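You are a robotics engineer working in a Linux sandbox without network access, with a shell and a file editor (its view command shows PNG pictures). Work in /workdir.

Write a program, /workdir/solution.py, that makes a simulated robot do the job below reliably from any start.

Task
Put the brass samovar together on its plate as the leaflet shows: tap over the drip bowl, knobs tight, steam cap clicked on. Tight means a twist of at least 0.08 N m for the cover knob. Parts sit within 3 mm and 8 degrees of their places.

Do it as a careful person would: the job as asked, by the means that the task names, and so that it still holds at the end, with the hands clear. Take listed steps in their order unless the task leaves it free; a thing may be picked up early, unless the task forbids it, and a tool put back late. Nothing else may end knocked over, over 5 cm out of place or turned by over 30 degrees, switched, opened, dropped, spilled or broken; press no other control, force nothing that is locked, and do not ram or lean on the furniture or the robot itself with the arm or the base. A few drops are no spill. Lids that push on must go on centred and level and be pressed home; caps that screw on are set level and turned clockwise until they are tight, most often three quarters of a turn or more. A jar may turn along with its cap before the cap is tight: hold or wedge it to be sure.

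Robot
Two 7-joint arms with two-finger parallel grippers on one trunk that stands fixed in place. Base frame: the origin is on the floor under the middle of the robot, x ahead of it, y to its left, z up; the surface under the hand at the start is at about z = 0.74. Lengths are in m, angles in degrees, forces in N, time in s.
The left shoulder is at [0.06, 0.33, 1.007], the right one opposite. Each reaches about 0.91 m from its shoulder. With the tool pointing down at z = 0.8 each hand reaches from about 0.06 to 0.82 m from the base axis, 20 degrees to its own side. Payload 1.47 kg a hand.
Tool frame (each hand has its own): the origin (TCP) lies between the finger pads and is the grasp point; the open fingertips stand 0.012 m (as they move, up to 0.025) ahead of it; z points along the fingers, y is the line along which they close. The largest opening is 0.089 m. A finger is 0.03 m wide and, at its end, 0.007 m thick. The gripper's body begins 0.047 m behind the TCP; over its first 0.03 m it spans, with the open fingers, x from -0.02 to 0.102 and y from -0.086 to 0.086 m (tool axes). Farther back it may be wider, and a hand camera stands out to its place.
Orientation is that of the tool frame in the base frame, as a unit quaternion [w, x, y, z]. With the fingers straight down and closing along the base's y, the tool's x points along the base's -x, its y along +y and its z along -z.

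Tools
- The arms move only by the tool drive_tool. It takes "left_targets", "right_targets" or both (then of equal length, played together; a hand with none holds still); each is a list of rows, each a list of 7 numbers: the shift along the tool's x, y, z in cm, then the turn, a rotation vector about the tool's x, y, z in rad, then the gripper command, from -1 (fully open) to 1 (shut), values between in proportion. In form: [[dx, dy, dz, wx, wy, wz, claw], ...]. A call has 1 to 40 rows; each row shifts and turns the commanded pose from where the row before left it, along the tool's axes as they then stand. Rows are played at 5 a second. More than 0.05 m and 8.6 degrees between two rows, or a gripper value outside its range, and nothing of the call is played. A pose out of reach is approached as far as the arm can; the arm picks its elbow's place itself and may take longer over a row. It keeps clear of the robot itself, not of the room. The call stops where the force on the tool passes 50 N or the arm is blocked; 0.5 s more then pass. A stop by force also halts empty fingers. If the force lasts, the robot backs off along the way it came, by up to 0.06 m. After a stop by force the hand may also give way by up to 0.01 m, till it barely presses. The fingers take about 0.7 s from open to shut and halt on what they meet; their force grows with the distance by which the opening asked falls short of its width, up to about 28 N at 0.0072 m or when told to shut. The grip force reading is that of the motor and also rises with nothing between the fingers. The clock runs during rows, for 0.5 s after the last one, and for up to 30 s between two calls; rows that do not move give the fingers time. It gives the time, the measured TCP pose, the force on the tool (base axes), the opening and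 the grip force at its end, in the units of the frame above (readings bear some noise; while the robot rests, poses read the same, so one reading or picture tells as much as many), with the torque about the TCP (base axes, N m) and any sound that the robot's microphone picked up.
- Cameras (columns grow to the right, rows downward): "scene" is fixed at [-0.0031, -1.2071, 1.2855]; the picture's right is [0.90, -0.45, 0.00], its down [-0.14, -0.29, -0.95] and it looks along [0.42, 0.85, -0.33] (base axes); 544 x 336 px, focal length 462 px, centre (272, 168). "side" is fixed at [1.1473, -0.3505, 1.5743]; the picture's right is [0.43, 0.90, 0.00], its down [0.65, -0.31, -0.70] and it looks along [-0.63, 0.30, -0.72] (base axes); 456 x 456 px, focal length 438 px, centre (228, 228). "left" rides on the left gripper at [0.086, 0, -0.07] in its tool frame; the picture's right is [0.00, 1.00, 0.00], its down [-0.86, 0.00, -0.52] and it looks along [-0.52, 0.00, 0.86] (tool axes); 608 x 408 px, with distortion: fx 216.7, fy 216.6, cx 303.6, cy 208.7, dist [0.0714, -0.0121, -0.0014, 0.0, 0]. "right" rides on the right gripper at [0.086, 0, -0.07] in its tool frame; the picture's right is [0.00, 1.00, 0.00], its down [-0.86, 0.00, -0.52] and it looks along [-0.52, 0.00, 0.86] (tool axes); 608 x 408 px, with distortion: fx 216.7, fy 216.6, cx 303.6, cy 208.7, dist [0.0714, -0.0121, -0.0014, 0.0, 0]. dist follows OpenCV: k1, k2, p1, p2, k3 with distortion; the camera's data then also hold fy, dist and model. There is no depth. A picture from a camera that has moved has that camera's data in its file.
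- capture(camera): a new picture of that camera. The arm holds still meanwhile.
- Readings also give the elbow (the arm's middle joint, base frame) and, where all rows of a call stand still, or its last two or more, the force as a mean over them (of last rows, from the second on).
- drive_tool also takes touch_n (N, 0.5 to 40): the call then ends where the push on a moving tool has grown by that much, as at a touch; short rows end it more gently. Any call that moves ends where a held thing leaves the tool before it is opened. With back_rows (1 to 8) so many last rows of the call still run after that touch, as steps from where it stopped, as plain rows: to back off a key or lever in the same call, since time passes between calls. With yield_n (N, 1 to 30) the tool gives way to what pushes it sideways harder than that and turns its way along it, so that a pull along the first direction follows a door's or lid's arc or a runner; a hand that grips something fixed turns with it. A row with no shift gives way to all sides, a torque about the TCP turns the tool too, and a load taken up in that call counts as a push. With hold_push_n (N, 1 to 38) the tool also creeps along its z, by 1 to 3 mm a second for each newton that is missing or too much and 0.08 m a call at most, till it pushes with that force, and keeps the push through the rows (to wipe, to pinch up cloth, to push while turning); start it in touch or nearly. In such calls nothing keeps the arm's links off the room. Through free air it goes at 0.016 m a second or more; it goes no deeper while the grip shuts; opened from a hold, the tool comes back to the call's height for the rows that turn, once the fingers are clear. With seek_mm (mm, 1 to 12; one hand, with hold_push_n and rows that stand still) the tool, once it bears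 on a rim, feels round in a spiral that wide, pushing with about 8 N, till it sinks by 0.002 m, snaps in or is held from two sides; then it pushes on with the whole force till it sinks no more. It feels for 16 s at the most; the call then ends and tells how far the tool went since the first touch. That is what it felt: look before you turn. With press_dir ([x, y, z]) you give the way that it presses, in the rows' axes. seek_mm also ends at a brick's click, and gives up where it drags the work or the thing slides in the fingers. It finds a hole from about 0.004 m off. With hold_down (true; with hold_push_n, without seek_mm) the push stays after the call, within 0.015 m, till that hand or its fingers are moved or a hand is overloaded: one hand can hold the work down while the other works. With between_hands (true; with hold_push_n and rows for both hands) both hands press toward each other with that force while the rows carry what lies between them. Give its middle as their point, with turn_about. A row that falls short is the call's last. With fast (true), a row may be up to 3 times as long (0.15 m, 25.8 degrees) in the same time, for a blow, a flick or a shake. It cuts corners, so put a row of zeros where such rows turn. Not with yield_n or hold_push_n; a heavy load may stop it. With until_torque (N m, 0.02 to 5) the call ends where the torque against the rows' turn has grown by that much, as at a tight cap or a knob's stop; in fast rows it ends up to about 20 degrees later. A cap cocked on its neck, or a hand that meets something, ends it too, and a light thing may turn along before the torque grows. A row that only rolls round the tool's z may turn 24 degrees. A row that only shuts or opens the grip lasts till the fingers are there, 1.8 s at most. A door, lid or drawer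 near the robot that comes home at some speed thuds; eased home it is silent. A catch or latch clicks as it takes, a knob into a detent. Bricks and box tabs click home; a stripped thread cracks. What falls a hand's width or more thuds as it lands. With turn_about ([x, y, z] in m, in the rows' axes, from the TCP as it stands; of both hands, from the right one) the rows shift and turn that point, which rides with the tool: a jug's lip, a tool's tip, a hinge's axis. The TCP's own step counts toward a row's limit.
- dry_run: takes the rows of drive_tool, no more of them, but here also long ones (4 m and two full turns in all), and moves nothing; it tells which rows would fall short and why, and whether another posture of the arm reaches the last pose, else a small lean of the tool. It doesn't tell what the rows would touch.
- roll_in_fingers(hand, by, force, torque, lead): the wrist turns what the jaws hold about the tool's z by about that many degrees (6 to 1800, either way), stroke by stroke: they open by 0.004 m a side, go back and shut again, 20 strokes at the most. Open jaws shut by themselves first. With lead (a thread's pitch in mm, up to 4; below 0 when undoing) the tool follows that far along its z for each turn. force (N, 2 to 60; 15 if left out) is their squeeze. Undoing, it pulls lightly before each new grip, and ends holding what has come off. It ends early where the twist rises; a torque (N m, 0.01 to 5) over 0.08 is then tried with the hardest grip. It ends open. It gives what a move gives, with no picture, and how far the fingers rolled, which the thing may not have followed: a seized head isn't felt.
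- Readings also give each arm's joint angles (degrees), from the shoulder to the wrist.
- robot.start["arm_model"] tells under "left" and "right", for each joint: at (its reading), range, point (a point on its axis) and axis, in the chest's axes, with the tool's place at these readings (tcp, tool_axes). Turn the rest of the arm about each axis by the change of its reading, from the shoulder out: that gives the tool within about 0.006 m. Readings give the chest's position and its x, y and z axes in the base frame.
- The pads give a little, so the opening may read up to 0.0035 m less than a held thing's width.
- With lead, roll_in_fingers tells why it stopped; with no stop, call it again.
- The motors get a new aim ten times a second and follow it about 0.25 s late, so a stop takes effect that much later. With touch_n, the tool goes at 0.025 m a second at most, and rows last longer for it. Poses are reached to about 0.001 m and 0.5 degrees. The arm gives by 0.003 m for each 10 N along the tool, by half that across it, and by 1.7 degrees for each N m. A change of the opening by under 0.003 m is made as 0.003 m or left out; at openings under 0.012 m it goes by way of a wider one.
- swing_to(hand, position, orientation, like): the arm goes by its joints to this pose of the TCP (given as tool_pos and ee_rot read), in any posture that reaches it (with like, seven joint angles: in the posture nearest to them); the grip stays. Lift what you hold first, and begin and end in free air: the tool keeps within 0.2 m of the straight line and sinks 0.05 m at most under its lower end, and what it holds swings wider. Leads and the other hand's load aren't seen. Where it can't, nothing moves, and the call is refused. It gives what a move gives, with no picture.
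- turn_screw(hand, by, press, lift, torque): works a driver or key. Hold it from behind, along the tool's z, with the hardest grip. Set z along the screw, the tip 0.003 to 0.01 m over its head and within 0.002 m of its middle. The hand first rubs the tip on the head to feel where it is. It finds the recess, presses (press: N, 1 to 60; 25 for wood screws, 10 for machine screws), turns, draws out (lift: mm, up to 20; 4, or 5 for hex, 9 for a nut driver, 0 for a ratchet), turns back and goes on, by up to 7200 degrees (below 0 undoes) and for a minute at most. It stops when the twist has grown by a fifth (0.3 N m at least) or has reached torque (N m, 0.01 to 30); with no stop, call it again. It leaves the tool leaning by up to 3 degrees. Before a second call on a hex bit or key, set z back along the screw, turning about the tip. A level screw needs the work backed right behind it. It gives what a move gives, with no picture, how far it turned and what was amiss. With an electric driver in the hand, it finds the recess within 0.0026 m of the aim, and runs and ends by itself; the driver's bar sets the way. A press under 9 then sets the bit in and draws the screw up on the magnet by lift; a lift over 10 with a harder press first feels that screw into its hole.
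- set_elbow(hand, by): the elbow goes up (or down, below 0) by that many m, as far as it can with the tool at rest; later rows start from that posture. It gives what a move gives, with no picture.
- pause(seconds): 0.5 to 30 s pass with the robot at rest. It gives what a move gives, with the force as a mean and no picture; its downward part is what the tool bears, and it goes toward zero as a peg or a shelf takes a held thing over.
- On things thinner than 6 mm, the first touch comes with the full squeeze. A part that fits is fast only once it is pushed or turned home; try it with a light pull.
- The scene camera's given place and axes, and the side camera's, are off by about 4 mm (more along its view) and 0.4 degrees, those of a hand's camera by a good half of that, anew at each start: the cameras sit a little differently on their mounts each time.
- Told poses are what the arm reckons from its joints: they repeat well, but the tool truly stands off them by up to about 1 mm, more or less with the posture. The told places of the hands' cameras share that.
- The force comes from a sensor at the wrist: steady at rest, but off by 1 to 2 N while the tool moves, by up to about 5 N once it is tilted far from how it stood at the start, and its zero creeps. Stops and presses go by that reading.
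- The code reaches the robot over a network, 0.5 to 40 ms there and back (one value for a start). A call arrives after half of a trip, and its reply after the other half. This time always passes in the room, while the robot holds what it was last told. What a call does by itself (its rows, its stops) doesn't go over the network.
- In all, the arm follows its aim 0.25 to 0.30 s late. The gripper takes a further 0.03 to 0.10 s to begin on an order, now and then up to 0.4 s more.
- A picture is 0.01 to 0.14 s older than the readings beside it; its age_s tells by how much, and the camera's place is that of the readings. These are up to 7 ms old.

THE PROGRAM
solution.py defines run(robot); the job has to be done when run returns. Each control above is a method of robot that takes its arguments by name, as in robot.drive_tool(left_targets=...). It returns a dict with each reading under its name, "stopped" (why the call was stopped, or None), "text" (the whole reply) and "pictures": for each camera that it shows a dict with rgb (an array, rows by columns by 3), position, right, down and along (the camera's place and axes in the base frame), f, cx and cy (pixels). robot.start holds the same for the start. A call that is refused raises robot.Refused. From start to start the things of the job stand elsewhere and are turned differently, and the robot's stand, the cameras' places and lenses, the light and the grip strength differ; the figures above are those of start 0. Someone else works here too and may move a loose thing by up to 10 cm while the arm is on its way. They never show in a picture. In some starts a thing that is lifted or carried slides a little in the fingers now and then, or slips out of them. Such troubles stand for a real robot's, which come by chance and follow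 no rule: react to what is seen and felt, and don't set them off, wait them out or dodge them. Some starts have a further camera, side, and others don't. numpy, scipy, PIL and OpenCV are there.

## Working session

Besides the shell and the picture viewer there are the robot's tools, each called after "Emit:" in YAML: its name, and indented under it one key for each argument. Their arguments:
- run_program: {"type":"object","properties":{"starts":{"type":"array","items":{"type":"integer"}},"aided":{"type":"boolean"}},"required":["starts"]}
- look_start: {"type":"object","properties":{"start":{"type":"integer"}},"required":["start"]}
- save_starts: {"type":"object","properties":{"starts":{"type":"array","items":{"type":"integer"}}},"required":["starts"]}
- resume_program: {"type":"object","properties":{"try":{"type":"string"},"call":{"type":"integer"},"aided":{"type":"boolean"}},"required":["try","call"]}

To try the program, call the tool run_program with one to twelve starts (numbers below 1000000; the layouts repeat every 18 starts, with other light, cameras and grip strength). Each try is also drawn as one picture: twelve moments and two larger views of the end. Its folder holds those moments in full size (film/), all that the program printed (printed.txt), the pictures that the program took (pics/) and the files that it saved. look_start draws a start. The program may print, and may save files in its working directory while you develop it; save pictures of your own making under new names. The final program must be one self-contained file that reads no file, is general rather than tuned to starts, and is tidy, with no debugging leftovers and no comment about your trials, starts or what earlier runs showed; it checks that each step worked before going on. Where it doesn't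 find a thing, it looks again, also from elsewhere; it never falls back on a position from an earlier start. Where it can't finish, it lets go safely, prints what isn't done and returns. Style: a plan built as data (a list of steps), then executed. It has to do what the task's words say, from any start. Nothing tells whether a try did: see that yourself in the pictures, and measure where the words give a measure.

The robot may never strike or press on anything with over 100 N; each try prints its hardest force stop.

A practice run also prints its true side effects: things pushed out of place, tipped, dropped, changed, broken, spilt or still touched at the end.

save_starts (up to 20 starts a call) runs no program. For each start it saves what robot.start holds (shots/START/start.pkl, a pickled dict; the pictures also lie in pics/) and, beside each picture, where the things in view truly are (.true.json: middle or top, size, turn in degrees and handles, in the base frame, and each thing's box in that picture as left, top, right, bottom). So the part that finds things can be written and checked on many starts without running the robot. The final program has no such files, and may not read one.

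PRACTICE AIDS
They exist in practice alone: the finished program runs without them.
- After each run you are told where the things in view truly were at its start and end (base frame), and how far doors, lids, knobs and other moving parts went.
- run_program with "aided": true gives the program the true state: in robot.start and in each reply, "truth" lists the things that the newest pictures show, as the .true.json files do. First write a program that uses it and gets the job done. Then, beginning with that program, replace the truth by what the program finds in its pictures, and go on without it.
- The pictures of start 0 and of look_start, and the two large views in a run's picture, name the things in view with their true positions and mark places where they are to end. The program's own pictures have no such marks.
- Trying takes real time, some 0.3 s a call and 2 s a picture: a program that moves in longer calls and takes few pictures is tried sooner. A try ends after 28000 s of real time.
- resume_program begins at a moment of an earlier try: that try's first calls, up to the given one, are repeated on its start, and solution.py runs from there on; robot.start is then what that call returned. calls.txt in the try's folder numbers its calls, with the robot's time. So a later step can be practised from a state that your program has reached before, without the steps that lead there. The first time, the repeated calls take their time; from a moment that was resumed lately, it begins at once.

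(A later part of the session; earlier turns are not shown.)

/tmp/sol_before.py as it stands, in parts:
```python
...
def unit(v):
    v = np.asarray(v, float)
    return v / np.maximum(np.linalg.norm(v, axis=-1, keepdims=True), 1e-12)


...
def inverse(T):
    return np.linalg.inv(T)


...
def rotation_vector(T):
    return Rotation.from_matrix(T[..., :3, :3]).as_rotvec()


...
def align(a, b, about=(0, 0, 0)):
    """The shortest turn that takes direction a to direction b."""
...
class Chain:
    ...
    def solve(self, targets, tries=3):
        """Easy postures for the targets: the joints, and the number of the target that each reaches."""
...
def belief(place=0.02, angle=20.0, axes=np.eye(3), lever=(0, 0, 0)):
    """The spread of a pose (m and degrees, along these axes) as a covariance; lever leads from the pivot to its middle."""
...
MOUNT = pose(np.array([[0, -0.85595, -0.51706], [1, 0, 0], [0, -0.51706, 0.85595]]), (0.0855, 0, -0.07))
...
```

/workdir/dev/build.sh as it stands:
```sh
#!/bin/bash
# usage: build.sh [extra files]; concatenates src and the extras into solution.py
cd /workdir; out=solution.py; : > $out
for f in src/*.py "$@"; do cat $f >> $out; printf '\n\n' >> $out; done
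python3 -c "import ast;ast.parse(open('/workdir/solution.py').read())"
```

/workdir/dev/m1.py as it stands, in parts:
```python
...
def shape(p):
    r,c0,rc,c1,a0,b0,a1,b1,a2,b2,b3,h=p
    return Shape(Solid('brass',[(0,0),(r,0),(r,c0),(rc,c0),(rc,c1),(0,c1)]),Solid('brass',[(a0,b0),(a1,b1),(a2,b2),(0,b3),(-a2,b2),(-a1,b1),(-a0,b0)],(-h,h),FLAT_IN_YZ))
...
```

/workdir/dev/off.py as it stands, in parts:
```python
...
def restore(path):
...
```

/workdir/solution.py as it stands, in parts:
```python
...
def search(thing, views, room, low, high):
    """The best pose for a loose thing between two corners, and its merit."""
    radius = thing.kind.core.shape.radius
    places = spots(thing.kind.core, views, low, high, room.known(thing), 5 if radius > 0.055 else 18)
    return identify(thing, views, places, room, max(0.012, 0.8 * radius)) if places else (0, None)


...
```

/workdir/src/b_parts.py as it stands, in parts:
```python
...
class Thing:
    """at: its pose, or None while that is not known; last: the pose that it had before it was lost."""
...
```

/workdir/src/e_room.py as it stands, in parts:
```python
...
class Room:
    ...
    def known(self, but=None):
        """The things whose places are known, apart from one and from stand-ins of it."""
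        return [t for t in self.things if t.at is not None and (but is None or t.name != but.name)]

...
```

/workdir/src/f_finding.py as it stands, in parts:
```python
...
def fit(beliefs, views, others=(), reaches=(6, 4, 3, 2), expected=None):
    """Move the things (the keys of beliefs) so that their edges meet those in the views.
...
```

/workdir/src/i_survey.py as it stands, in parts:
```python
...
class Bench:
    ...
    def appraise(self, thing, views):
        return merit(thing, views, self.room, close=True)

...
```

View /workdir/v/capB.png

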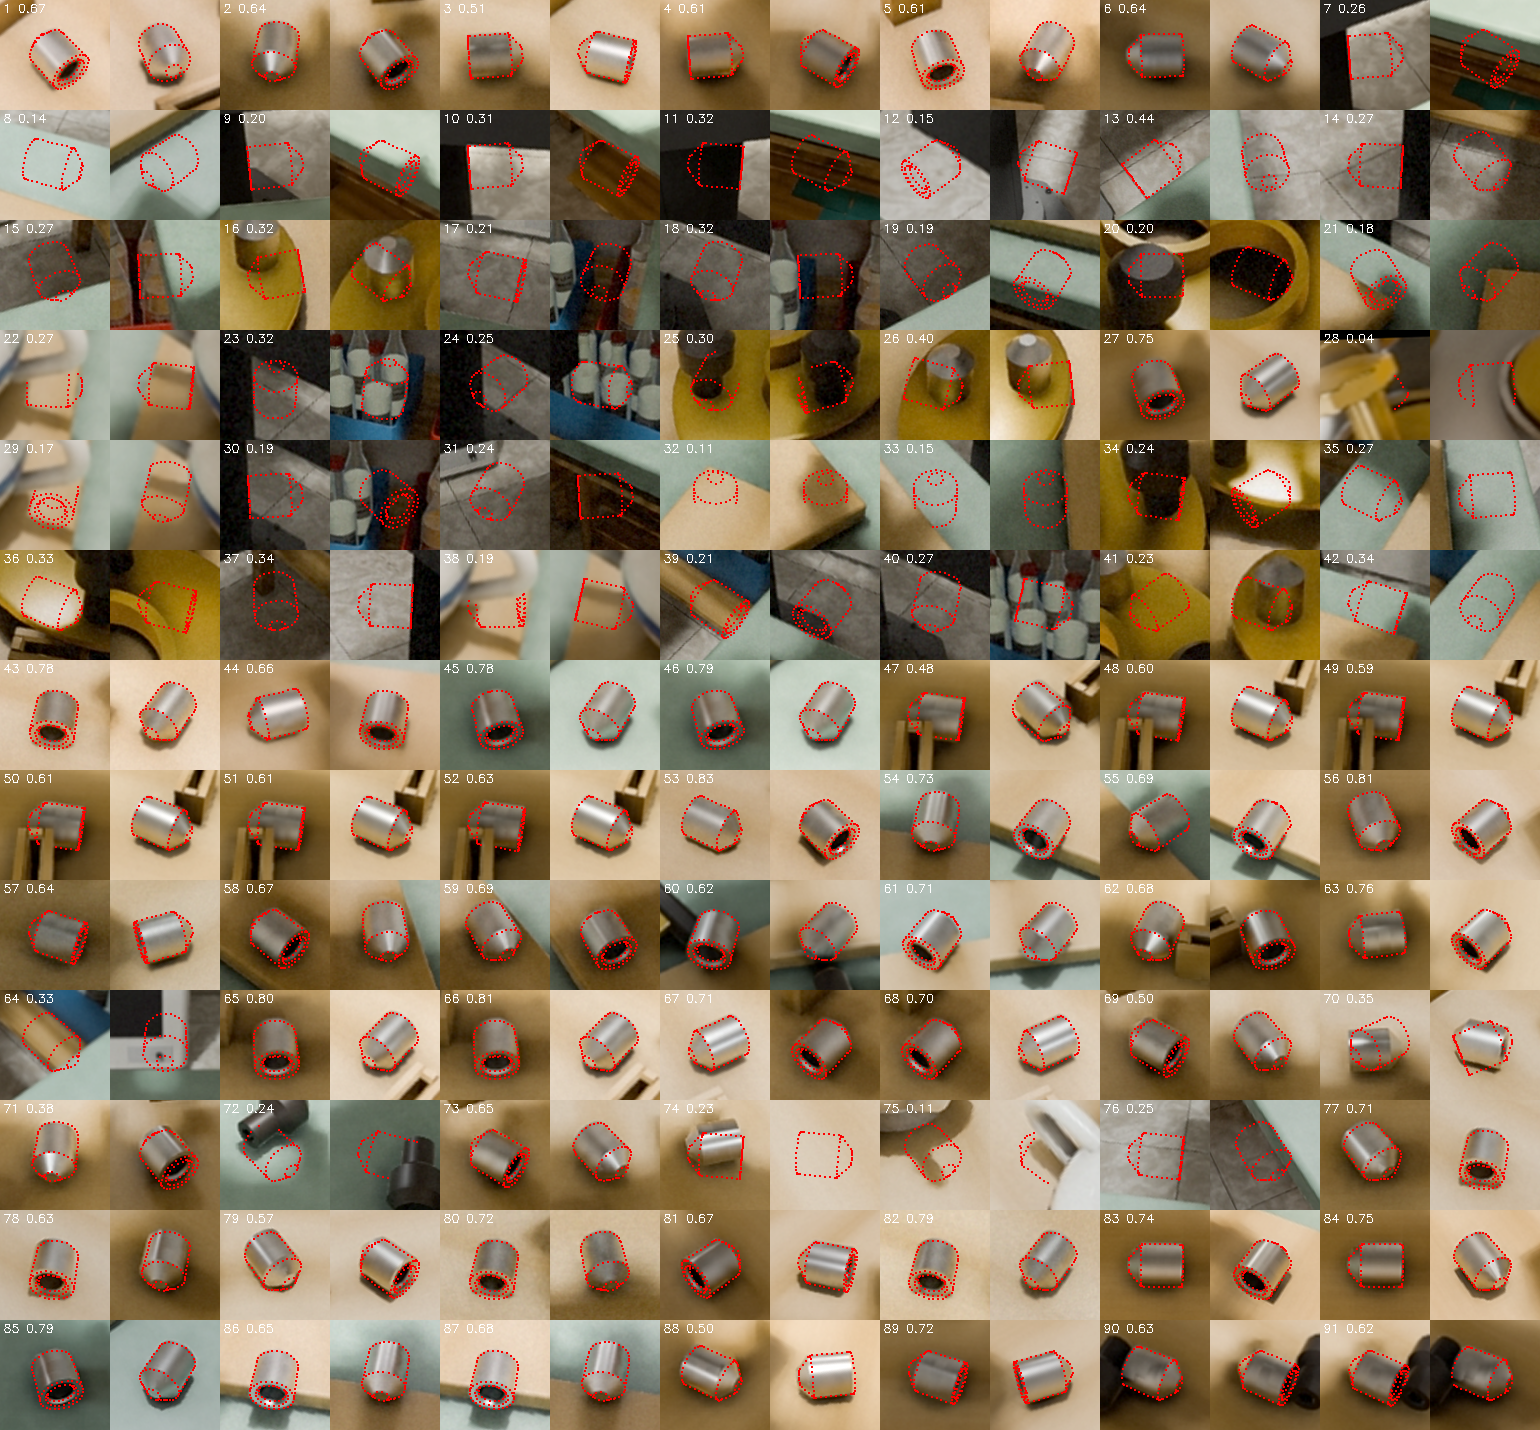

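```bash
cd /workdir/dev; grep -h "# examine" ../runs/041_start74/log.txt | cut -c1-120; sed -n '/^428 /,/^436 /p' ../runs/041_start74/log.txt | cut -c1-200; python3 - <<'EOF'
from off import *
for n in (435,448,455):
    B,(t,),V=restore(f'041_start74/dbg/{n}_examine_cap.pkl')
    for v in V:
        r=Thing(t.name,t.kind,t.at); 
        print(n,'left' if np.allclose(v.camera.mount,B.arms[0].camera.mount) else 'right',(v.eye[:3,3]-t.middle).round(3))
for a in B.arms: print(a.side,((a.camera.mount-MOUNT)[:3,3]*1000).round(2),np.degrees(rotation_vector(a.camera.mount@inverse(MOUNT))).round(2))
EOF
```

```text
   # examine foot 1 [1.   0.82] true-mine [0.3 0.4 0.3] tilt 0/0.1 yaw -11.0/-0.3
   # examine foot 1 [1.   0.75] true-mine [-0.1 -0.2  0.4] tilt 3/2.4 yaw -45.0/-0.4
   # examine foot 1 [1.  0.8] true-mine [-0.2 -0.4  0.3] tilt 3/2.2 yaw -45.0/-1.4
   # examine bowl 1 [1.   0.74] true-mine [ 3.1 -1.7 -0.2] tilt 0/0.0 yaw 210.0/-3.1
   # examine tank 1 [1.   0.87] true-mine [1.2 0.7 0.1] tilt 43/44.2 yaw 108.0/94.2
   # examine tank 1 [1.   0.74] true-mine [ 0.2 -0.5 -0.3] tilt 43/43.4 yaw -72.0/-85.9
   # examine lever 1 [1.  0.6] true-mine [0.2 0.6 0.1] tilt 0/0.1 yaw 73.0/72.3
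   # examine handle 1 [1.   0.64] true-mine [-0.3 -2.5 -0.2] tilt 43/40.5 yaw 0.0/-88.9
   # examine handle 2 [1.   0.63] true-mine [0.1 1.  0.6] tilt 64/63.4 yaw 162.0/72.0
   # examine handle 2 [1.   0.72] true-mine [0.1 0.6 0.4] tilt 43/43.0 yaw 193.0/102.8
   # examine handle 2 [1.   0.67] true-mine [-0.1  0.2  0.4] tilt 43/42.9 yaw 193.0/102.5
   # examine tube 1 [1.   0.77] true-mine [0.2 0.  1. ] tilt 0/0.1 yaw 238.0/-0.2
   # examine tube 1 [1.   0.95] true-mine [0.8 0.3 0.2] tilt 0/0.2 yaw 235.0/1.4
   # examine tube 1 [1.   0.96] true-mine [0.5 0.3 0.2] tilt 0/0.2 yaw 235.0/2.3
   # examine cover 1 [1.   0.75] true-mine [ 0.6 -0.1 -0.4] tilt 0/0.3 yaw -4.0/-3.9
   # examine cap 1 [0.   0.41] true-mine [-0.1 -2.7 -0.4] tilt 90/90.0 yaw 114.0/96.3
   # examine cap 1 [0.   0.37] true-mine [ 1.1 -2.6 -0.2] tilt 90/90.0 yaw 114.0/-132.5
   # examine cap 1 [0.   0.39] true-mine [ 0.9 -6.3 -0.7] tilt 90/96.4 yaw 114.0/-50.7
   # examine cap 1 [0.   0.24] true-mine [ 73.3 161.5  11.7] tilt 90/90.0 yaw 114.0/-95.6
   # examine cap 1 [1.   0.56] true-mine [ 0.1 -2.5 -0.2] tilt 90/90.0 yaw 114.0/-158.7
   # examine cap 1 [0.   0.31] true-mine [-11.   57.4  -0.1] tilt 90/90.0 yaw 212.0/-53.2
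   # examine cap 1 [0.   0.22] true-mine [-138.4  114.7   -1.8] tilt 90/132.8 yaw 212.0/134.8
   # examine cap 1 [0.   0.25] true-mine [204.  156.4  11.7] tilt 90/89.9 yaw 212.0/-140.1
   # examine cap 1 [1.   0.62] true-mine [ 5.1  0.5 -0.7] tilt 90/97.0 yaw 212.0/30.1
   # examine cap 1 [1.   0.58] true-mine [ 2.6 -0.5 -3.4] tilt 90/8.3 yaw 212.0/0.2
   # examine cap 1 [1.   0.54] true-mine [ 2.2 -1.3 -2. ] tilt 90/120.0 yaw 208.0/-164.2
   # examine knob 1 [1.   0.84] true-mine [ 0.6 -1.7 -0.6] tilt 90/90.0 yaw -40.0/165.0
   # examine knob 2 [1.   0.73] true-mine [ 0.  -0.9  0.5] tilt 90/90.1 yaw 10.0/-116.9
   # examine knob 2 [1.   0.68] true-mine [ 1.5 -1.7  0.6] tilt 90/90.0 yaw 91.0/-176.5
   # examine knob 2 [1.   0.74] true-mine [ 1.2 -1.8  0.3] tilt 90/90.0 yaw 91.0/-178.2
   # examine knob 2 [1.   0.66] true-mine [ 2.1 -2.   0.7] tilt 90/89.9 yaw 91.0/-176.0
   # examine knob 2 [1.   0.71] true-mine [ 0.2 -0.8  0.4] tilt 90/90.0 yaw 120.0/31.0
   # examine crown 1 [1.   0.75] true-mine [ 1.9 -2.4  0.1] tilt 0/0.2 yaw 1.0/-3.2
   # examine crown 1 [1.   0.75] true-mine [ 2.  -3.   0.2] tilt 0/0.2 yaw 1.0/-0.8
   # examine crown 1 [1.   0.78] true-mine [ 1.5 -3.5  0.2] tilt 0/0.1 yaw 1.0/0.7
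   # examine pot 1 [1.   0.58] true-mine [ 0.4 -2.2  0. ] tilt 0/0.1 yaw 10.0/10.1
   # examine lid 1 [1.   0.61] true-mine [ 1.2 -3.9 -0.6] tilt 0/0.0 yaw 0.0/-0.4
   # examine lid 1 [1.   0.61] true-mine [ 2.3 -2.9 -0.5] tilt 0/0.1 yaw 3.0/-0.9
   # examine lid 1 [1.   0.57] true-mine [ 2.  -4.2 -0.5] tilt 0/0.0 yaw 3.0/-0.7
428 tNone r1346 capture left  
   # sits cover 1 [1.   0.66] true-mine [ 0.5 -0.  -0.1] tilt 0/0.3 yaw 3.0/2.4
   # off [-0.2  0.2 -1.7] 0.5 -0.8
   # [put cover 400-428 t688 r1347 c10]
== put steam cap
429 t690.7 r1350 swing_to left   [0.2801, 0.3597, 1.1399] [-5, -47, -1, 126, -1, 101, -6] F [-1.3, 0.9, 0.7] M [-0.13, -0.19, 0.0] gap 0.0589 0.1  
430 t693.6 r1352 swing_to right   [0.6357, -0.4127, 0.8423] [-1, 38, 1, 84, -22, 72, -51] F [-0.7, 0.3, -0.4] M [-0.05, -0.07, 0.06] gap 0.058 0.1  
431 tNone r1353 capture right  
432 t697.5 r1358 swing_to right   [0.6469, -0.3936, 0.8438] [-12, 32, -2, 95, 30, 58, 69] F [-0.5, 0.2, 0.0] M [-0.01, -0.06, -0.03] gap 0.058 0.1  
433 tNone r1359 capture right  
434 t703.4 r1364 swing_to right   [0.6531, -0.4084, 0.8462] [-12, 22, 4, 119, -22, 18, -148] F [-0.7, 0.3, 0.0] M [-0.03, -0.1, 0.01] gap 0.058 0.0  
435 tNone r1366 capture right  
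   # examine cap 1 [0.   0.41] true-mine [-0.1 -2.7 -0.4] tilt 90/90.0 yaw 114.0/96.3
436 t707.3 r1370 swing_to right   [0.6501, -0.3589, 0.9541] [3, 27, 0, 83, -16, 74, -72] F [-0.5, 0.3, 0.1] M [-0.02, -0.08, 0.04] gap 0.058 0.1  
435 right [0.047 0.085 0.111]
435 right [-0.014 -0.089  0.113]
435 right [-0.087  0.036  0.115]
448 right [-0.088 -0.03   0.111]
448 right [0.072 0.065 0.112]
448 right [ 0.046 -0.077  0.116]
455 right [ 0.046 -0.083  0.112]
455 right [0.016 0.092 0.111]
455 right [-0.088 -0.034  0.111]
left [-0.67 -0.   -0.87] [-0.18 -0.05  0.09]
right [-1.53  0.63  0.85] [-0.04 -0.07 -0.02]
```

```bash
cd /workdir/dev; cat > c8.py <<'EOF'
from off import *
import sys
for run in sys.argv[1:]:
    rows={0:[],1:[]}
    for f in sorted(glob.glob(f'../runs/{run}/dbg/*examine*.pkl')):
        B,(t,),V=restore(f[8:])
        if len(V)<2 or B.appraise(t,V)<.4 or t.kind.shape.radius>.05: continue
        k=[int(not np.allclose(v.camera.mount,B.arms[0].camera.mount)) for v in V]
        if len(set(k))>1: continue
        A=[];b=[]
        for v in V:
            r=Thing(t.name,t.kind,t.at); ray=unit(t.middle-v.eye[:3,3]); F=align(Z,ray)[:3,:3]
            fit({r:belief((.004,.004,.0001),.1,F)},[v],B.room.known(),(5,3,2,2))
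            d=r.middle-t.middle
            for u in F.T[:2]: A.append(np.r_[u,u@v.eye[:3,:3]]); b.append(u@d)
        rows[k[0]].append((np.array(A),np.array(b)))
    for k,R in rows.items():
        if not R: continue
        n=len(R); A=np.zeros((sum(len(b) for _,b in R),3*n+3)); bb=np.concatenate([b for _,b in R]); i=0
        for j,(a,b) in enumerate(R): A[i:i+len(b),3*j:3*j+3]=a[:,:3]; A[i:i+len(b),-3:]=a[:,3:]; i+=len(b)
        reg=np.diag([.02]*(3*n)+[.2]*3); x=np.linalg.solve(A.T@A+reg,A.T@bb)
        print(run,'LR'[k],n,'cam-frame shift',(x[-3:]*1000).round(2),'rms before %.2f after %.2f'%(1000*bb.std(),1000*(bb-A@x).std()),flush=True)
EOF
python3 c8.py 041_start{72,74,75,77} > a.txt & python3 c8.py 041_start{78,81,84,87} > b.txt; wait; cat a.txt b.txt
```

```text
041_start72 L 5 cam-frame shift [0.12 0.37 0.1 ] rms before 0.16 after 0.08
041_start72 R 14 cam-frame shift [0.07 0.1  0.03] rms before 0.29 after 0.14
041_start74 L 4 cam-frame shift [0.11 0.41 0.11] rms before 0.34 after 0.03
041_start74 R 19 cam-frame shift [ 0.4  -0.2  -0.09] rms before 0.61 after 0.27
041_start75 L 9 cam-frame shift [0.06 0.2  0.04] rms before 0.35 after 0.05
041_start75 R 4 cam-frame shift [0.01 0.15 0.04] rms before 0.36 after 0.08
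041_start77 L 9 cam-frame shift [-0.04  0.21  0.07] rms before 0.32 after 0.09
041_start77 R 6 cam-frame shift [0.05 0.13 0.03] rms before 0.13 after 0.03
041_start78 L 12 cam-frame shift [ 0.15 -0.14  0.  ] rms before 0.47 after 0.11
041_start78 R 6 cam-frame shift [0.09 0.46 0.12] rms before 0.45 after 0.05
041_start81 L 4 cam-frame shift [ 0.44 -0.09 -0.03] rms before 0.41 after 0.06
041_start81 R 10 cam-frame shift [-0.   -0.1  -0.04] rms before 0.15 after 0.06
041_start84 L 6 cam-frame shift [0.3  0.25 0.06] rms before 0.30 after 0.12
041_start84 R 7 cam-frame shift [ 0.34 -0.01 -0.02] rms before 0.56 after 0.20
041_start87 L 6 cam-frame shift [ 0.11 -0.02 -0.01] rms before 0.26 after 0.09
041_start87 R 12 cam-frame shift [0.01 0.09 0.04] rms before 0.13 after 0.05
```

```bash
cd /workdir; dev/build.sh; python3 - <<'EOF'
import ast,re,collections
s=open('/workdir/solution.py').read()
s=s.rstrip('\n')+'\n'; open('/workdir/solution.py','w').write(s)
t=ast.parse(s); words=collections.Counter(re.findall(r'[A-Za-z_]\w*',s))
names=set()
for n in ast.walk(t):
    if isinstance(n,(ast.FunctionDef,ast.ClassDef)): names.add(n.name)
    if isinstance(n,ast.Name) and isinstance(n.ctx,ast.Store): names.add(n.id)
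    if isinstance(n,ast.alias): names.add(n.asname or n.name)
    if isinstance(n,ast.arg): names.add(n.arg)
print('once:',[n for n in names if words[n]==1])
print('lines',s.count('\n'),'longest',max(map(len,s.split('\n'))), 'over 130:',sum(len(l)>130 for l in s.split('\n')))
print([l for l in s.split('\n') if re.search(r'open\(|pickle|truth|debug|start \d|trial run|TODO',l)])
print([l.strip() for l in s.split('\n') if 'print(' in l])
EOF
grep -n '#' solution.py | cut -c1-150; cp solution.py dev/tidy_042.py; rm -rf src_bak5; cp -r src src_bak5; df -h /workdir | tail -1
```

```text
once: []
lines 2538 longest 140 over 130: 6
[]
['print(setback)', 'print(f"{\' \'.join(step)}: {setback}")', "print('Not done: ' + ', '.join(' '.join(step) for step in left) if left else 'The samovar is put together.')"]
21:# ---------------------------------------------------------------- poses (4 x 4, metres)
114:# ---------------------------------------------------------------- solids (given in millimetres)
300:# ---------------------------------------------------------------- the parts (millimetres)
301:# Each stands on its origin as it does in the finished samovar, whose tap points along -x.
466:# ---------------------------------------------------------------- the hand and the arm
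481:# One finger: y counts from its pad, z from its tip.
596:# ---------------------------------------------------------------- pictures
784:# The outline of an open finger as its hand's camera sees it: from, to (mm; y counts from the pad), samples.
814:# ---------------------------------------------------------------- keeping clear
908:# ---------------------------------------------------------------- fitting and finding things in pictures
1199:# ---------------------------------------------------------------- moving one arm
1253:    # ---- what it takes up room with
1288:    # ---- long moves, by the joints
1407:    # ---- short moves, along straight lines
1414:                # Rows count to a tenth of a millimetre; what one leaves over goes into the next.
1485:    # ---- its camera
1530:# ---------------------------------------------------------------- ways to take hold of a part
1603:# The leans about its y in which a part is set down to be taken anew, where that is not just upright.
1694:# ---- pressing the cap, and turning a knob while the other hand steadies the cover
1757:# ---------------------------------------------------------------- knowing where things are
1759:# The parts in the order in which they are looked for: the big ones first.
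1762:# The board's middle in the plate's frame.
1765:# Where the cameras go for the survey, from the board's middle: eye x, target x, y to the arm's side, height.
1918:        # The plate shows more sharply than the board, on which it has a fixed place.
1925:# ---------------------------------------------------------------- the plan
1943:# The cover goes on a little anticlockwise (degrees), since tightening the knobs takes it along.
1962:# Each step is a method of the Fitter and its arguments.
1982:# ---------------------------------------------------------------- moving one part
2021:    # ---- choosing a way
2096:    # ---- taking
2137:    # ---- placing
2229:            # A knob or cap that has caught would take the cover up with it.
2253:    # ---- after a setback
2288:# ---------------------------------------------------------------- the steps of the plan
2297:    # ---- putting a part in its seat
2385:    # ---- the steam cap
2423:    # ---- the knobs
2489:    # ---- the whole
/dev/vda        252G  9.2G   72G  12% /
```

Emit:
run_program:
  starts: [100,101,102,103,104,105,106,107,108,110]

```text
start 100: the program ran to its end; ended at 1196 s after 663 calls; force stops 0; side effects: none; picture: runs/042_start100/film.png
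truly, at the start (base frame, m): keyhole plate middle [0.583, -0.02, 0.757], turned -90.0 degrees; samovar foot middle [0.48, 0.14, 0.777], turned -90.0 degrees; drip bowl middle [0.429, 0.244, 0.769], turned -176.0 degrees; samovar tank middle [0.7, 0.235, 0.814], turned -96.0 degrees; tap lever middle [0.513, 0.457, 0.765], turned -21.0 degrees; fire tube middle [0.568, 0.417, 0.822], turned 174.0 degrees; tank cover middle [0.495, -0.205, 0.763], turned -90.0 degrees; side handle middle [0.65, 0.386, 0.766], turned 108.0 degrees; side handle middle [0.586, -0.414, 0.768], turned 127.0 degrees; chimney crown middle [0.62, -0.17, 0.77], turned -90.0 degrees; little teapot middle [0.67, -0.274, 0.786], turned 167.0 degrees; little teapot top middle [0.71, -0.16, 0.767], turned -90.0 degrees; cover knob middle [0.502, -0.437, 0.763], turned 74.0 degrees; cover knob middle [0.66, -0.379, 0.763], turned -47.0 degrees; steam cap middle [0.687, -0.418, 0.76], turned 30.0 degrees; samovar parts board middle [0.58, -0.02, 0.756], turned -90.0 degrees
truly, at the end (base frame, m): keyhole plate middle [0.584, -0.02, 0.757], turned -90.0 degrees; samovar foot middle [0.631, -0.02, 0.781], turned -104.0 degrees; drip bowl middle [0.52, -0.02, 0.773], turned 111.0 degrees; samovar tank middle [0.604, -0.021, 0.857], turned -88.0 degrees; tap lever middle [0.543, -0.023, 0.86], turned -88.0 degrees; fire tube middle [0.632, -0.019, 0.887], turned 53.0 degrees; tank cover middle [0.632, -0.019, 0.925], turned -88.0 degrees; side handle middle [0.635, -0.099, 0.899], turned -88.0 degrees; side handle middle [0.629, 0.059, 0.899], turned 92.0 degrees; chimney crown middle [0.632, -0.02, 0.963], turned -91.0 degrees; little teapot middle [0.632, -0.018, 1.005], turned -89.0 degrees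; little teapot top middle [0.633, -0.019, 1.047], turned -88.0 degrees; cover knob middle [0.633, -0.066, 0.939], turned -73.0 degrees; cover knob middle [0.631, 0.028, 0.939], turned 152.0 degrees; steam cap middle [0.588, -0.02, 0.935], turned 124.0 degrees; churn crank middle [0.33, 0.626, 1.026], turned to 0.0 degrees (shut 0.0, open 360.0)
truly, parts that move: churn crank turns from 0 (shut) to 360 (open) degrees: 0 at the start, 0 to 0 on the way, 0 at the end
put tank: the tank 1 is not where it was
The samovar is put together.

start 101: the program ran to its end; ended at 1102 s after 644 calls; force stops 0; side effects: none; picture: runs/042_start101/film.png
truly, at the start (base frame, m): keyhole plate middle [0.489, -0.022, 0.757], turned -90.0 degrees; samovar foot middle [0.386, 0.138, 0.777], turned -90.0 degrees; drip bowl middle [0.337, 0.261, 0.769], turned -109.0 degrees; samovar tank middle [0.693, 0.174, 0.802], turned -13.0 degrees; tap lever middle [0.45, 0.339, 0.777], turned 148.0 degrees; fire tube middle [0.54, 0.364, 0.822], turned 24.0 degrees; tank cover middle [0.341, -0.201, 0.763], turned 23.0 degrees; side handle middle [0.467, 0.42, 0.756], turned 10.0 degrees; side handle middle [0.347, -0.403, 0.757], turned -179.0 degrees; chimney crown middle [0.474, -0.16, 0.77], turned -103.0 degrees; little teapot middle [0.533, -0.503, 0.774], turned -14.0 degrees; little teapot top middle [0.616, -0.162, 0.767], turned -90.0 degrees; cover knob middle [0.476, -0.368, 0.763], turned 138.0 degrees; cover knob middle [0.431, -0.371, 0.763], turned -80.0 degrees; steam cap middle [0.571, -0.409, 0.76], turned -119.0 degrees; samovar parts board middle [0.486, -0.022, 0.756], turned -90.0 degrees
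truly, at the end (base frame, m): keyhole plate middle [0.49, -0.022, 0.757], turned -90.0 degrees; samovar foot middle [0.537, -0.023, 0.781], turned -119.0 degrees; drip bowl middle [0.427, -0.023, 0.773], turned 130.0 degrees; samovar tank middle [0.509, -0.024, 0.857], turned -90.0 degrees; tap lever middle [0.448, -0.023, 0.86], turned 90.0 degrees; fire tube middle [0.538, -0.024, 0.887], turned 69.0 degrees; tank cover middle [0.537, -0.024, 0.925], turned -91.0 degrees; side handle middle [0.537, 0.055, 0.899], turned 90.0 degrees; side handle middle [0.537, -0.103, 0.899], turned -90.0 degrees; chimney crown middle [0.537, -0.024, 0.963], turned -72.0 degrees; little teapot middle [0.538, -0.023, 1.005], turned -91.0 degrees; little teapot top middle [0.537, -0.024, 1.047], turned -75.0 degrees; cover knob middle [0.538, 0.023, 0.939], turned 108.0 degrees; cover knob middle [0.536, -0.071, 0.939], turned -87.0 degrees; steam cap middle [0.493, -0.023, 0.935], turned 140.0 degrees; churn crank middle [0.23, 0.626, 1.026], turned to 0.0 degrees (shut 0.0, open 360.0)
truly, parts that move: churn crank turns from 0 (shut) to 360 (open) degrees: 0 at the start, 0 to 0 on the way, 0 at the end
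The samovar is put together.

start 102: the program ran to its end; ended at 1253 s after 713 calls; force stops 0; side effects: none; picture: runs/042_start102/film.png
truly, at the start (base frame, m): keyhole plate middle [0.483, -0.02, 0.757], turned -90.0 degrees; samovar foot middle [0.38, 0.14, 0.777], turned -90.0 degrees; drip bowl middle [0.362, 0.284, 0.769], turned 174.0 degrees; samovar tank middle [0.649, 0.201, 0.804], turned -61.0 degrees; tap lever middle [0.429, 0.389, 0.777], turned 160.0 degrees; fire tube middle [0.53, 0.375, 0.822], turned 139.0 degrees; tank cover middle [0.395, -0.205, 0.763], turned -90.0 degrees; side handle middle [0.487, 0.45, 0.745], turned 64.0 degrees; side handle middle [0.41, -0.368, 0.757], turned -163.0 degrees; chimney crown middle [0.3, -0.075, 0.767], turned -98.0 degrees; little teapot middle [0.433, -0.497, 0.774], turned 174.0 degrees; little teapot top middle [0.61, -0.145, 0.767], turned -179.0 degrees; cover knob middle [0.537, -0.404, 0.763], turned -8.0 degrees; cover knob middle [0.586, -0.409, 0.763], turned -178.0 degrees; steam cap middle [0.462, -0.306, 0.76], turned 108.0 degrees; samovar parts board middle [0.48, -0.02, 0.756], turned -90.0 degrees
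truly, at the end (base frame, m): keyhole plate middle [0.484, -0.02, 0.757], turned -90.0 degrees; samovar foot middle [0.531, -0.021, 0.781], turned -119.0 degrees; drip bowl middle [0.421, -0.021, 0.773], turned 40.0 degrees; samovar tank middle [0.503, -0.022, 0.857], turned -90.0 degrees; tap lever middle [0.442, -0.021, 0.86], turned 91.0 degrees; fire tube middle [0.53, -0.022, 0.887], turned -76.0 degrees; tank cover middle [0.529, -0.022, 0.925], turned -93.0 degrees; side handle middle [0.531, 0.057, 0.899], turned 90.0 degrees; side handle middle [0.53, -0.101, 0.899], turned -90.0 degrees; chimney crown middle [0.53, -0.022, 0.963], turned 34.0 degrees; little teapot middle [0.531, -0.021, 1.005], turned -90.0 degrees; little teapot top middle [0.531, -0.022, 1.047], turned -164.0 degrees; cover knob middle [0.527, -0.069, 0.939], turned -44.0 degrees; cover knob middle [0.532, 0.025, 0.939], turned 112.0 degrees; steam cap middle [0.485, -0.02, 0.935], turned 133.0 degrees; churn crank middle [0.23, 0.626, 1.026], turned to 0.0 degrees (shut 0.0, open 360.0)
truly, parts that move: churn crank turns from 0 (shut) to 360 (open) degrees: 0 at the start, 0 to 0 on the way, 0 at the end
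put fire tube: the tube 1 slipped out of the fingers
put cover: the cover 1 slipped out of the fingers
The samovar is put together.

start 103: the program ran to its end; ended at 2378 s after 1413 calls; force stops 0; side effects: none; picture: runs/042_start103/film.png
truly, at the start (base frame, m): keyhole plate middle [0.526, -0.077, 0.757], turned -91.0 degrees; samovar foot middle [0.425, 0.085, 0.777], turned -91.0 degrees; drip bowl middle [0.562, 0.126, 0.769], turned 66.0 degrees; samovar tank middle [0.753, 0.082, 0.791], turned 16.0 degrees; tap lever middle [0.57, 0.357, 0.777], turned -64.0 degrees; fire tube middle [0.485, 0.282, 0.822], turned -94.0 degrees; tank cover middle [0.377, -0.249, 0.763], turned -112.0 degrees; side handle middle [0.502, 0.365, 0.75], turned 72.0 degrees; side handle middle [0.467, -0.516, 0.752], turned 55.0 degrees; chimney crown middle [0.561, -0.227, 0.77], turned -91.0 degrees; little teapot middle [0.628, -0.323, 0.786], turned -10.0 degrees; little teapot top middle [0.707, -0.066, 0.762], turned 170.0 degrees; cover knob middle [0.559, -0.438, 0.763], turned 108.0 degrees; cover knob middle [0.656, -0.489, 0.763], turned -46.0 degrees; steam cap middle [0.422, -0.457, 0.76], turned 85.0 degrees; samovar parts board middle [0.523, -0.077, 0.756], turned -91.0 degrees
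truly, at the end (base frame, m): keyhole plate middle [0.526, -0.077, 0.757], turned -91.0 degrees; samovar foot middle [0.573, -0.077, 0.781], turned -121.0 degrees; drip bowl middle [0.464, -0.075, 0.773], turned 51.0 degrees; samovar tank middle [0.545, -0.076, 0.857], turned -90.0 degrees; tap lever middle [0.484, -0.076, 0.86], turned -89.0 degrees; fire tube middle [0.574, -0.076, 0.887], turned -3.0 degrees; tank cover middle [0.574, -0.075, 0.925], turned -88.0 degrees; side handle middle [0.574, -0.155, 0.899], turned -90.0 degrees; side handle middle [0.573, 0.003, 0.899], turned 90.0 degrees; chimney crown middle [0.561, -0.227, 0.77], turned -91.0 degrees; little teapot middle [0.628, -0.323, 0.786], turned -10.0 degrees; little teapot top middle [0.477, -0.355, 0.767], turned -100.0 degrees; cover knob middle [0.559, -0.438, 0.763], turned 108.0 degrees; cover knob middle [0.656, -0.489, 0.763], turned -46.0 degrees; steam cap middle [0.561, -0.107, 0.934], turned -159.0 degrees; churn crank middle [0.28, 0.576, 1.026], turned to 0.0 degrees (shut 0.0, open 360.0)
truly, parts that move: churn crank turns from 0 (shut) to 360 (open) degrees: 0 at the start, 0 to 0 on the way, 0 at the end
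put left handle: no free way to bring the handle 1
put right handle: the handle 2 would not go in
put right handle: no free way to bring the handle 2
put steam cap: the steam cap is not in its seat
put steam cap: the cap 1 was not found
put steam cap: the cap 1 was not found
put steam cap: the cap 1 was not found
put steam cap: the cap 1 was not found
put steam cap: the cap 1 was not found
put steam cap: the cap 1 was not found
put steam cap: the cap 1 was not found
put steam cap: the cap 1 was not found
Not done: put steam cap, click steam cap, put left knob, put right knob, tighten left knob, tighten right knob, put crown, put teapot, put teapot top, inspect

start 104: the program ran to its end; ended at 1148 s after 678 calls; force stops 0; side effects: none; picture: runs/042_start104/film.png
truly, at the start (base frame, m): keyhole plate middle [0.483, 0.03, 0.757], turned -90.0 degrees; samovar foot middle [0.38, 0.19, 0.777], turned -90.0 degrees; drip bowl middle [0.37, 0.305, 0.769], turned -90.0 degrees; samovar tank middle [0.537, 0.245, 0.814], turned -90.0 degrees; tap lever middle [0.439, 0.444, 0.777], turned -32.0 degrees; fire tube middle [0.533, 0.391, 0.822], turned -100.0 degrees; tank cover middle [0.395, -0.155, 0.763], turned -90.0 degrees; side handle middle [0.571, 0.466, 0.75], turned 88.0 degrees; side handle middle [0.571, -0.387, 0.766], turned -140.0 degrees; chimney crown middle [0.52, -0.12, 0.77], turned -90.0 degrees; little teapot middle [0.58, -0.255, 0.786], turned -80.0 degrees; little teapot top middle [0.668, 0.1, 0.761], turned 12.0 degrees; cover knob middle [0.43, -0.362, 0.763], turned -96.0 degrees; cover knob middle [0.474, -0.285, 0.763], turned -54.0 degrees; steam cap middle [0.463, -0.439, 0.748], turned -55.0 degrees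; samovar parts board middle [0.48, 0.03, 0.756], turned -90.0 degrees
truly, at the end (base frame, m): keyhole plate middle [0.484, 0.03, 0.757], turned -90.0 degrees; samovar foot middle [0.531, 0.03, 0.781], turned -119.0 degrees; drip bowl middle [0.421, 0.029, 0.773], turned -45.0 degrees; samovar tank middle [0.503, 0.029, 0.857], turned -89.0 degrees; tap lever middle [0.442, 0.028, 0.86], turned -89.0 degrees; fire tube middle [0.531, 0.03, 0.887], turned -71.0 degrees; tank cover middle [0.531, 0.03, 0.925], turned -89.0 degrees; side handle middle [0.529, 0.109, 0.899], turned 91.0 degrees; side handle middle [0.533, -0.049, 0.899], turned -89.0 degrees; chimney crown middle [0.532, 0.03, 0.963], turned -120.0 degrees; little teapot middle [0.532, 0.03, 1.005], turned -90.0 degrees; little teapot top middle [0.532, 0.029, 1.047], turned -34.0 degrees; cover knob middle [0.53, 0.077, 0.939], turned 156.0 degrees; cover knob middle [0.532, -0.017, 0.939], turned -78.0 degrees; steam cap middle [0.487, 0.029, 0.935], turned 148.0 degrees; churn crank middle [0.23, 0.676, 1.026], turned to 0.0 degrees (shut 0.0, open 360.0)
truly, parts that move: churn crank turns from 0 (shut) to 360 (open) degrees: 0 at the start, 0 to 0 on the way, 0 at the end
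click steam cap: the steam cap did not click
The samovar is put together.

start 105: the program ran to its end; ended at 1091 s after 649 calls; force stops 0; side effects: none; picture: runs/042_start105/film.png
truly, at the start (base frame, m): keyhole plate middle [0.568, 0.083, 0.757], turned -90.0 degrees; samovar foot middle [0.569, 0.261, 0.777], turned -95.0 degrees; drip bowl middle [0.424, 0.353, 0.769], turned 83.0 degrees; samovar tank middle [0.766, 0.275, 0.802], turned 176.0 degrees; tap lever middle [0.512, 0.512, 0.777], turned 82.0 degrees; fire tube middle [0.652, 0.413, 0.822], turned -35.0 degrees; tank cover middle [0.429, -0.113, 0.763], turned -111.0 degrees; side handle middle [0.573, 0.523, 0.75], turned 104.0 degrees; side handle middle [0.512, -0.396, 0.745], turned -10.0 degrees; chimney crown middle [0.604, -0.067, 0.77], turned -90.0 degrees; little teapot middle [0.662, -0.276, 0.786], turned -71.0 degrees; little teapot top middle [0.722, -0.132, 0.767], turned -74.0 degrees; cover knob middle [0.565, -0.393, 0.751], turned -79.0 degrees; cover knob middle [0.57, -0.213, 0.763], turned 105.0 degrees; steam cap middle [0.49, -0.282, 0.76], turned 159.0 degrees; samovar parts board middle [0.564, 0.083, 0.756], turned -90.0 degrees
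truly, at the end (base frame, m): keyhole plate middle [0.568, 0.083, 0.757], turned -90.0 degrees; samovar foot middle [0.615, 0.084, 0.781], turned -109.0 degrees; drip bowl middle [0.505, 0.083, 0.773], turned 158.0 degrees; samovar tank middle [0.586, 0.084, 0.857], turned -89.0 degrees; tap lever middle [0.525, 0.083, 0.86], turned 91.0 degrees; fire tube middle [0.614, 0.084, 0.887], turned -68.0 degrees; tank cover middle [0.613, 0.084, 0.925], turned -90.0 degrees; side handle middle [0.615, 0.005, 0.899], turned -89.0 degrees; side handle middle [0.614, 0.163, 0.899], turned 91.0 degrees; chimney crown middle [0.614, 0.084, 0.963], turned -74.0 degrees; little teapot middle [0.613, 0.085, 1.005], turned -90.0 degrees; little teapot top middle [0.613, 0.084, 1.047], turned -44.0 degrees; cover knob middle [0.614, 0.037, 0.939], turned 69.0 degrees; cover knob middle [0.613, 0.131, 0.939], turned 131.0 degrees; steam cap middle [0.569, 0.083, 0.935], turned 169.0 degrees; churn crank middle [0.33, 0.726, 1.026], turned to 0.0 degrees (shut 0.0, open 360.0)
truly, parts that move: churn crank turns from 0 (shut) to 360 (open) degrees: 0 at the start, 0 to 0 on the way, 0 at the end
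The samovar is put together.

start 106: the program ran to its end; ended at 1054 s after 595 calls; force stops 0; side effects: none; picture: runs/042_start106/film.png
truly, at the start (base frame, m): keyhole plate middle [0.478, -0.078, 0.757], turned -89.0 degrees; samovar foot middle [0.335, 0.117, 0.777], turned -20.0 degrees; drip bowl middle [0.473, 0.164, 0.769], turned -111.0 degrees; samovar tank middle [0.694, 0.114, 0.802], turned 175.0 degrees; tap lever middle [0.392, 0.317, 0.777], turned 179.0 degrees; fire tube middle [0.383, 0.41, 0.81], turned 168.0 degrees; tank cover middle [0.372, -0.264, 0.763], turned 167.0 degrees; side handle middle [0.544, 0.355, 0.757], turned -11.0 degrees; side handle middle [0.466, -0.501, 0.757], turned -79.0 degrees; chimney crown middle [0.518, -0.227, 0.77], turned -89.0 degrees; little teapot middle [0.593, -0.439, 0.786], turned -90.0 degrees; little teapot top middle [0.596, -0.245, 0.767], turned -95.0 degrees; cover knob middle [0.468, -0.431, 0.762], turned 140.0 degrees; cover knob middle [0.353, -0.488, 0.762], turned 36.0 degrees; steam cap middle [0.636, -0.342, 0.76], turned -99.0 degrees; samovar parts board middle [0.475, -0.078, 0.756], turned -89.0 degrees
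truly, at the end (base frame, m): keyhole plate middle [0.478, -0.078, 0.757], turned -89.0 degrees; samovar foot middle [0.525, -0.077, 0.781], turned -47.0 degrees; drip bowl middle [0.415, -0.079, 0.773], turned -123.0 degrees; samovar tank middle [0.497, -0.078, 0.857], turned -87.0 degrees; tap lever middle [0.436, -0.081, 0.86], turned -87.0 degrees; fire tube middle [0.525, -0.077, 0.887], turned -128.0 degrees; tank cover middle [0.524, -0.077, 0.925], turned -89.0 degrees; side handle middle [0.528, -0.156, 0.899], turned -87.0 degrees; side handle middle [0.52, 0.002, 0.899], turned 93.0 degrees; chimney crown middle [0.524, -0.077, 0.963], turned -87.0 degrees; little teapot middle [0.524, -0.077, 1.005], turned -88.0 degrees; little teapot top middle [0.524, -0.078, 1.047], turned -82.0 degrees; cover knob middle [0.525, -0.124, 0.939], turned -41.0 degrees; cover knob middle [0.524, -0.03, 0.939], turned 174.0 degrees; steam cap middle [0.48, -0.078, 0.936], turned 149.0 degrees; churn crank middle [0.23, 0.576, 1.026], turned to 0.0 degrees (shut 0.0, open 360.0)
truly, parts that move: churn crank turns from 0 (shut) to 360 (open) degrees: 0 at the start, 0 to 0 on the way, 0 at the end
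The samovar is put together.

start 107: the program ran to its end; ended at 1776 s after 913 calls; force stops 0; side effects: none; picture: runs/042_start107/film.png
truly, at the start (base frame, m): keyhole plate middle [0.633, -0.02, 0.757], turned -90.0 degrees; samovar foot middle [0.53, 0.14, 0.777], turned -90.0 degrees; drip bowl middle [0.498, 0.292, 0.769], turned -168.0 degrees; samovar tank middle [0.858, 0.208, 0.802], turned 64.0 degrees; tap lever middle [0.573, 0.408, 0.777], turned 77.0 degrees; fire tube middle [0.653, 0.284, 0.822], turned -56.0 degrees; tank cover middle [0.512, -0.196, 0.763], turned -92.0 degrees; side handle middle [0.646, 0.501, 0.754], turned -108.0 degrees; side handle middle [0.664, -0.492, 0.754], turned -172.0 degrees; chimney crown middle [0.67, -0.17, 0.77], turned -90.0 degrees; little teapot middle [0.706, -0.273, 0.786], turned -13.0 degrees; little teapot top middle [0.844, 0.014, 0.755], turned 155.0 degrees; cover knob middle [0.518, -0.342, 0.762], turned 160.0 degrees; cover knob middle [0.545, -0.452, 0.762], turned -104.0 degrees; steam cap middle [0.65, -0.459, 0.76], turned -143.0 degrees; samovar parts board middle [0.63, -0.02, 0.756], turned -90.0 degrees
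truly, at the end (base frame, m): keyhole plate middle [0.634, -0.02, 0.757], turned -90.0 degrees; samovar foot middle [0.681, -0.02, 0.781], turned -117.0 degrees; drip bowl middle [0.571, -0.02, 0.773], turned 164.0 degrees; samovar tank middle [0.653, -0.02, 0.857], turned -89.0 degrees; tap lever middle [0.592, -0.021, 0.86], turned 92.0 degrees; fire tube middle [0.68, -0.019, 0.887], turned 16.0 degrees; tank cover middle [0.68, -0.02, 0.925], turned -89.0 degrees; side handle middle [0.679, 0.06, 0.899], turned 91.0 degrees; side handle middle [0.683, -0.098, 0.899], turned -89.0 degrees; chimney crown middle [0.681, -0.02, 0.963], turned -73.0 degrees; little teapot middle [0.68, -0.02, 1.005], turned -89.0 degrees; little teapot top middle [0.681, -0.02, 1.047], turned -144.0 degrees; cover knob middle [0.681, -0.067, 0.939], turned -70.0 degrees; cover knob middle [0.68, 0.027, 0.939], turned 143.0 degrees; steam cap middle [0.636, -0.02, 0.935], turned 162.0 degrees; churn crank middle [0.38, 0.626, 1.026], turned to 0.0 degrees (shut 0.0, open 360.0)
truly, parts that move: churn crank turns from 0 (shut) to 360 (open) degrees: 0 at the start, 0 to 0 on the way, 0 at the end
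put drip bowl: the bowl 1 slipped out of the fingers
put left handle: the handle 1 slipped out of the fingers
The samovar is put together.

start 108: the program ran to its end; ended at 517 s after 291 calls; force stops 0; side effects: none; picture: runs/042_start108/film.png
truly, at the start (base frame, m): keyhole plate middle [0.483, -0.02, 0.757], turned -90.0 degrees; samovar foot middle [0.333, 0.134, 0.777], turned -172.0 degrees; drip bowl middle [0.32, 0.271, 0.769], turned -13.0 degrees; samovar tank middle [0.684, 0.185, 0.802], turned -3.0 degrees; tap lever middle [0.569, 0.44, 0.765], turned -173.0 degrees; fire tube middle [0.458, 0.52, 0.76], turned 0.0 degrees; tank cover middle [0.385, -0.198, 0.763], turned -73.0 degrees; side handle middle [0.512, 0.356, 0.757], turned -117.0 degrees; side handle middle [0.426, -0.397, 0.757], turned 28.0 degrees; chimney crown middle [0.52, -0.17, 0.77], turned -90.0 degrees; little teapot middle [0.58, -0.305, 0.786], turned -80.0 degrees; little teapot top middle [0.686, -0.032, 0.755], turned -158.0 degrees; cover knob middle [0.431, -0.306, 0.762], turned 139.0 degrees; cover knob middle [0.566, -0.475, 0.75], turned -114.0 degrees; steam cap middle [0.493, -0.285, 0.76], turned 153.0 degrees; samovar parts board middle [0.48, -0.02, 0.756], turned -90.0 degrees
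truly, at the end (base frame, m): keyhole plate middle [0.483, -0.02, 0.757], turned -90.0 degrees; samovar foot middle [0.529, -0.02, 0.781], turned 174.0 degrees; drip bowl middle [0.42, -0.019, 0.773], turned -133.0 degrees; samovar tank middle [0.502, -0.019, 0.857], turned -90.0 degrees; tap lever middle [0.573, 0.473, 0.747], turned 179.0 degrees; fire tube middle [0.458, 0.52, 0.76], turned 0.0 degrees; tank cover middle [0.385, -0.198, 0.763], turned -73.0 degrees; side handle middle [0.512, 0.356, 0.757], turned -117.0 degrees; side handle middle [0.426, -0.397, 0.757], turned 28.0 degrees; chimney crown middle [0.52, -0.17, 0.77], turned -90.0 degrees; little teapot middle [0.58, -0.305, 0.786], turned -80.0 degrees; little teapot top middle [0.459, 0.24, 0.767], turned -127.0 degrees; cover knob middle [0.428, -0.309, 0.763], turned -131.0 degrees; cover knob middle [0.566, -0.475, 0.75], turned -114.0 degrees; steam cap middle [0.493, -0.283, 0.76], turned 64.0 degrees; churn crank middle [0.23, 0.626, 1.026], turned to 0.0 degrees (shut 0.0, open 360.0)
truly, parts that move: churn crank turns from 0 (shut) to 360 (open) degrees: 0 at the start, 0 to 0 on the way, 0 at the end
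put foot: the right fingers did not meet what they were to hold
put tap lever: the lever 1 slipped out of the fingers
put tap lever: no way to take the lever 1
put tap lever: no way to take the lever 1
put tap lever: no way to take the lever 1
put tap lever: no way to take the lever 1
put tap lever: no way to take the lever 1
put tap lever: no way to take the lever 1
put tap lever: no way to take the lever 1
put tap lever: no way to take the lever 1
Not done: put tap lever, put left handle, put right handle, put fire tube, put cover, put steam cap, click steam cap, put left knob, put right knob, tighten left knob, tighten right knob, put crown, put teapot, put teapot top, inspect

start 110: the program ran to its end; ended at 1145 s after 667 calls; force stops 0; side effects: none; picture: runs/042_start110/film.png
truly, at the start (base frame, m): keyhole plate middle [0.633, -0.07, 0.757], turned -90.0 degrees; samovar foot middle [0.631, 0.156, 0.777], turned -101.0 degrees; drip bowl middle [0.463, 0.212, 0.769], turned 120.0 degrees; samovar tank middle [0.863, 0.149, 0.791], turned 18.0 degrees; tap lever middle [0.579, 0.256, 0.777], turned -17.0 degrees; fire tube middle [0.699, 0.33, 0.822], turned 148.0 degrees; tank cover middle [0.529, -0.255, 0.763], turned -94.0 degrees; side handle middle [0.61, 0.376, 0.75], turned 72.0 degrees; side handle middle [0.667, -0.484, 0.757], turned -90.0 degrees; chimney crown middle [0.67, -0.22, 0.77], turned -90.0 degrees; little teapot middle [0.73, -0.355, 0.786], turned -80.0 degrees; little teapot top middle [0.76, -0.21, 0.767], turned -90.0 degrees; cover knob middle [0.548, -0.434, 0.763], turned -80.0 degrees; cover knob middle [0.566, -0.552, 0.75], turned -130.0 degrees; steam cap middle [0.642, -0.41, 0.76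], turned 24.0 degrees; samovar parts board middle [0.63, -0.07, 0.756], turned -90.0 degrees
truly, at the end (base frame, m): keyhole plate middle [0.634, -0.07, 0.757], turned -90.0 degrees; samovar foot middle [0.681, -0.069, 0.781], turned -130.0 degrees; drip bowl middle [0.57, -0.071, 0.773], turned 151.0 degrees; samovar tank middle [0.653, -0.069, 0.857], turned -89.0 degrees; tap lever middle [0.592, -0.07, 0.86], turned -89.0 degrees; fire tube middle [0.68, -0.069, 0.887], turned 50.0 degrees; tank cover middle [0.68, -0.069, 0.925], turned -92.0 degrees; side handle middle [0.682, -0.148, 0.899], turned -89.0 degrees; side handle middle [0.68, 0.01, 0.899], turned 91.0 degrees; chimney crown middle [0.681, -0.07, 0.963], turned -75.0 degrees; little teapot middle [0.681, -0.07, 1.005], turned -89.0 degrees; little teapot top middle [0.681, -0.07, 1.047], turned -90.0 degrees; cover knob middle [0.679, -0.116, 0.939], turned -97.0 degrees; cover knob middle [0.682, -0.022, 0.939], turned 149.0 degrees; steam cap middle [0.636, -0.067, 0.935], turned 121.0 degrees; churn crank middle [0.38, 0.576, 1.026], turned to 0.0 degrees (shut 0.0, open 360.0)
truly, parts that move: churn crank turns from 0 (shut) to 360 (open) degrees: 0 at the start, 0 to 0 on the way, 0 at the end
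put tank: the left hand did not get where it was sent
The samovar is put together.
```

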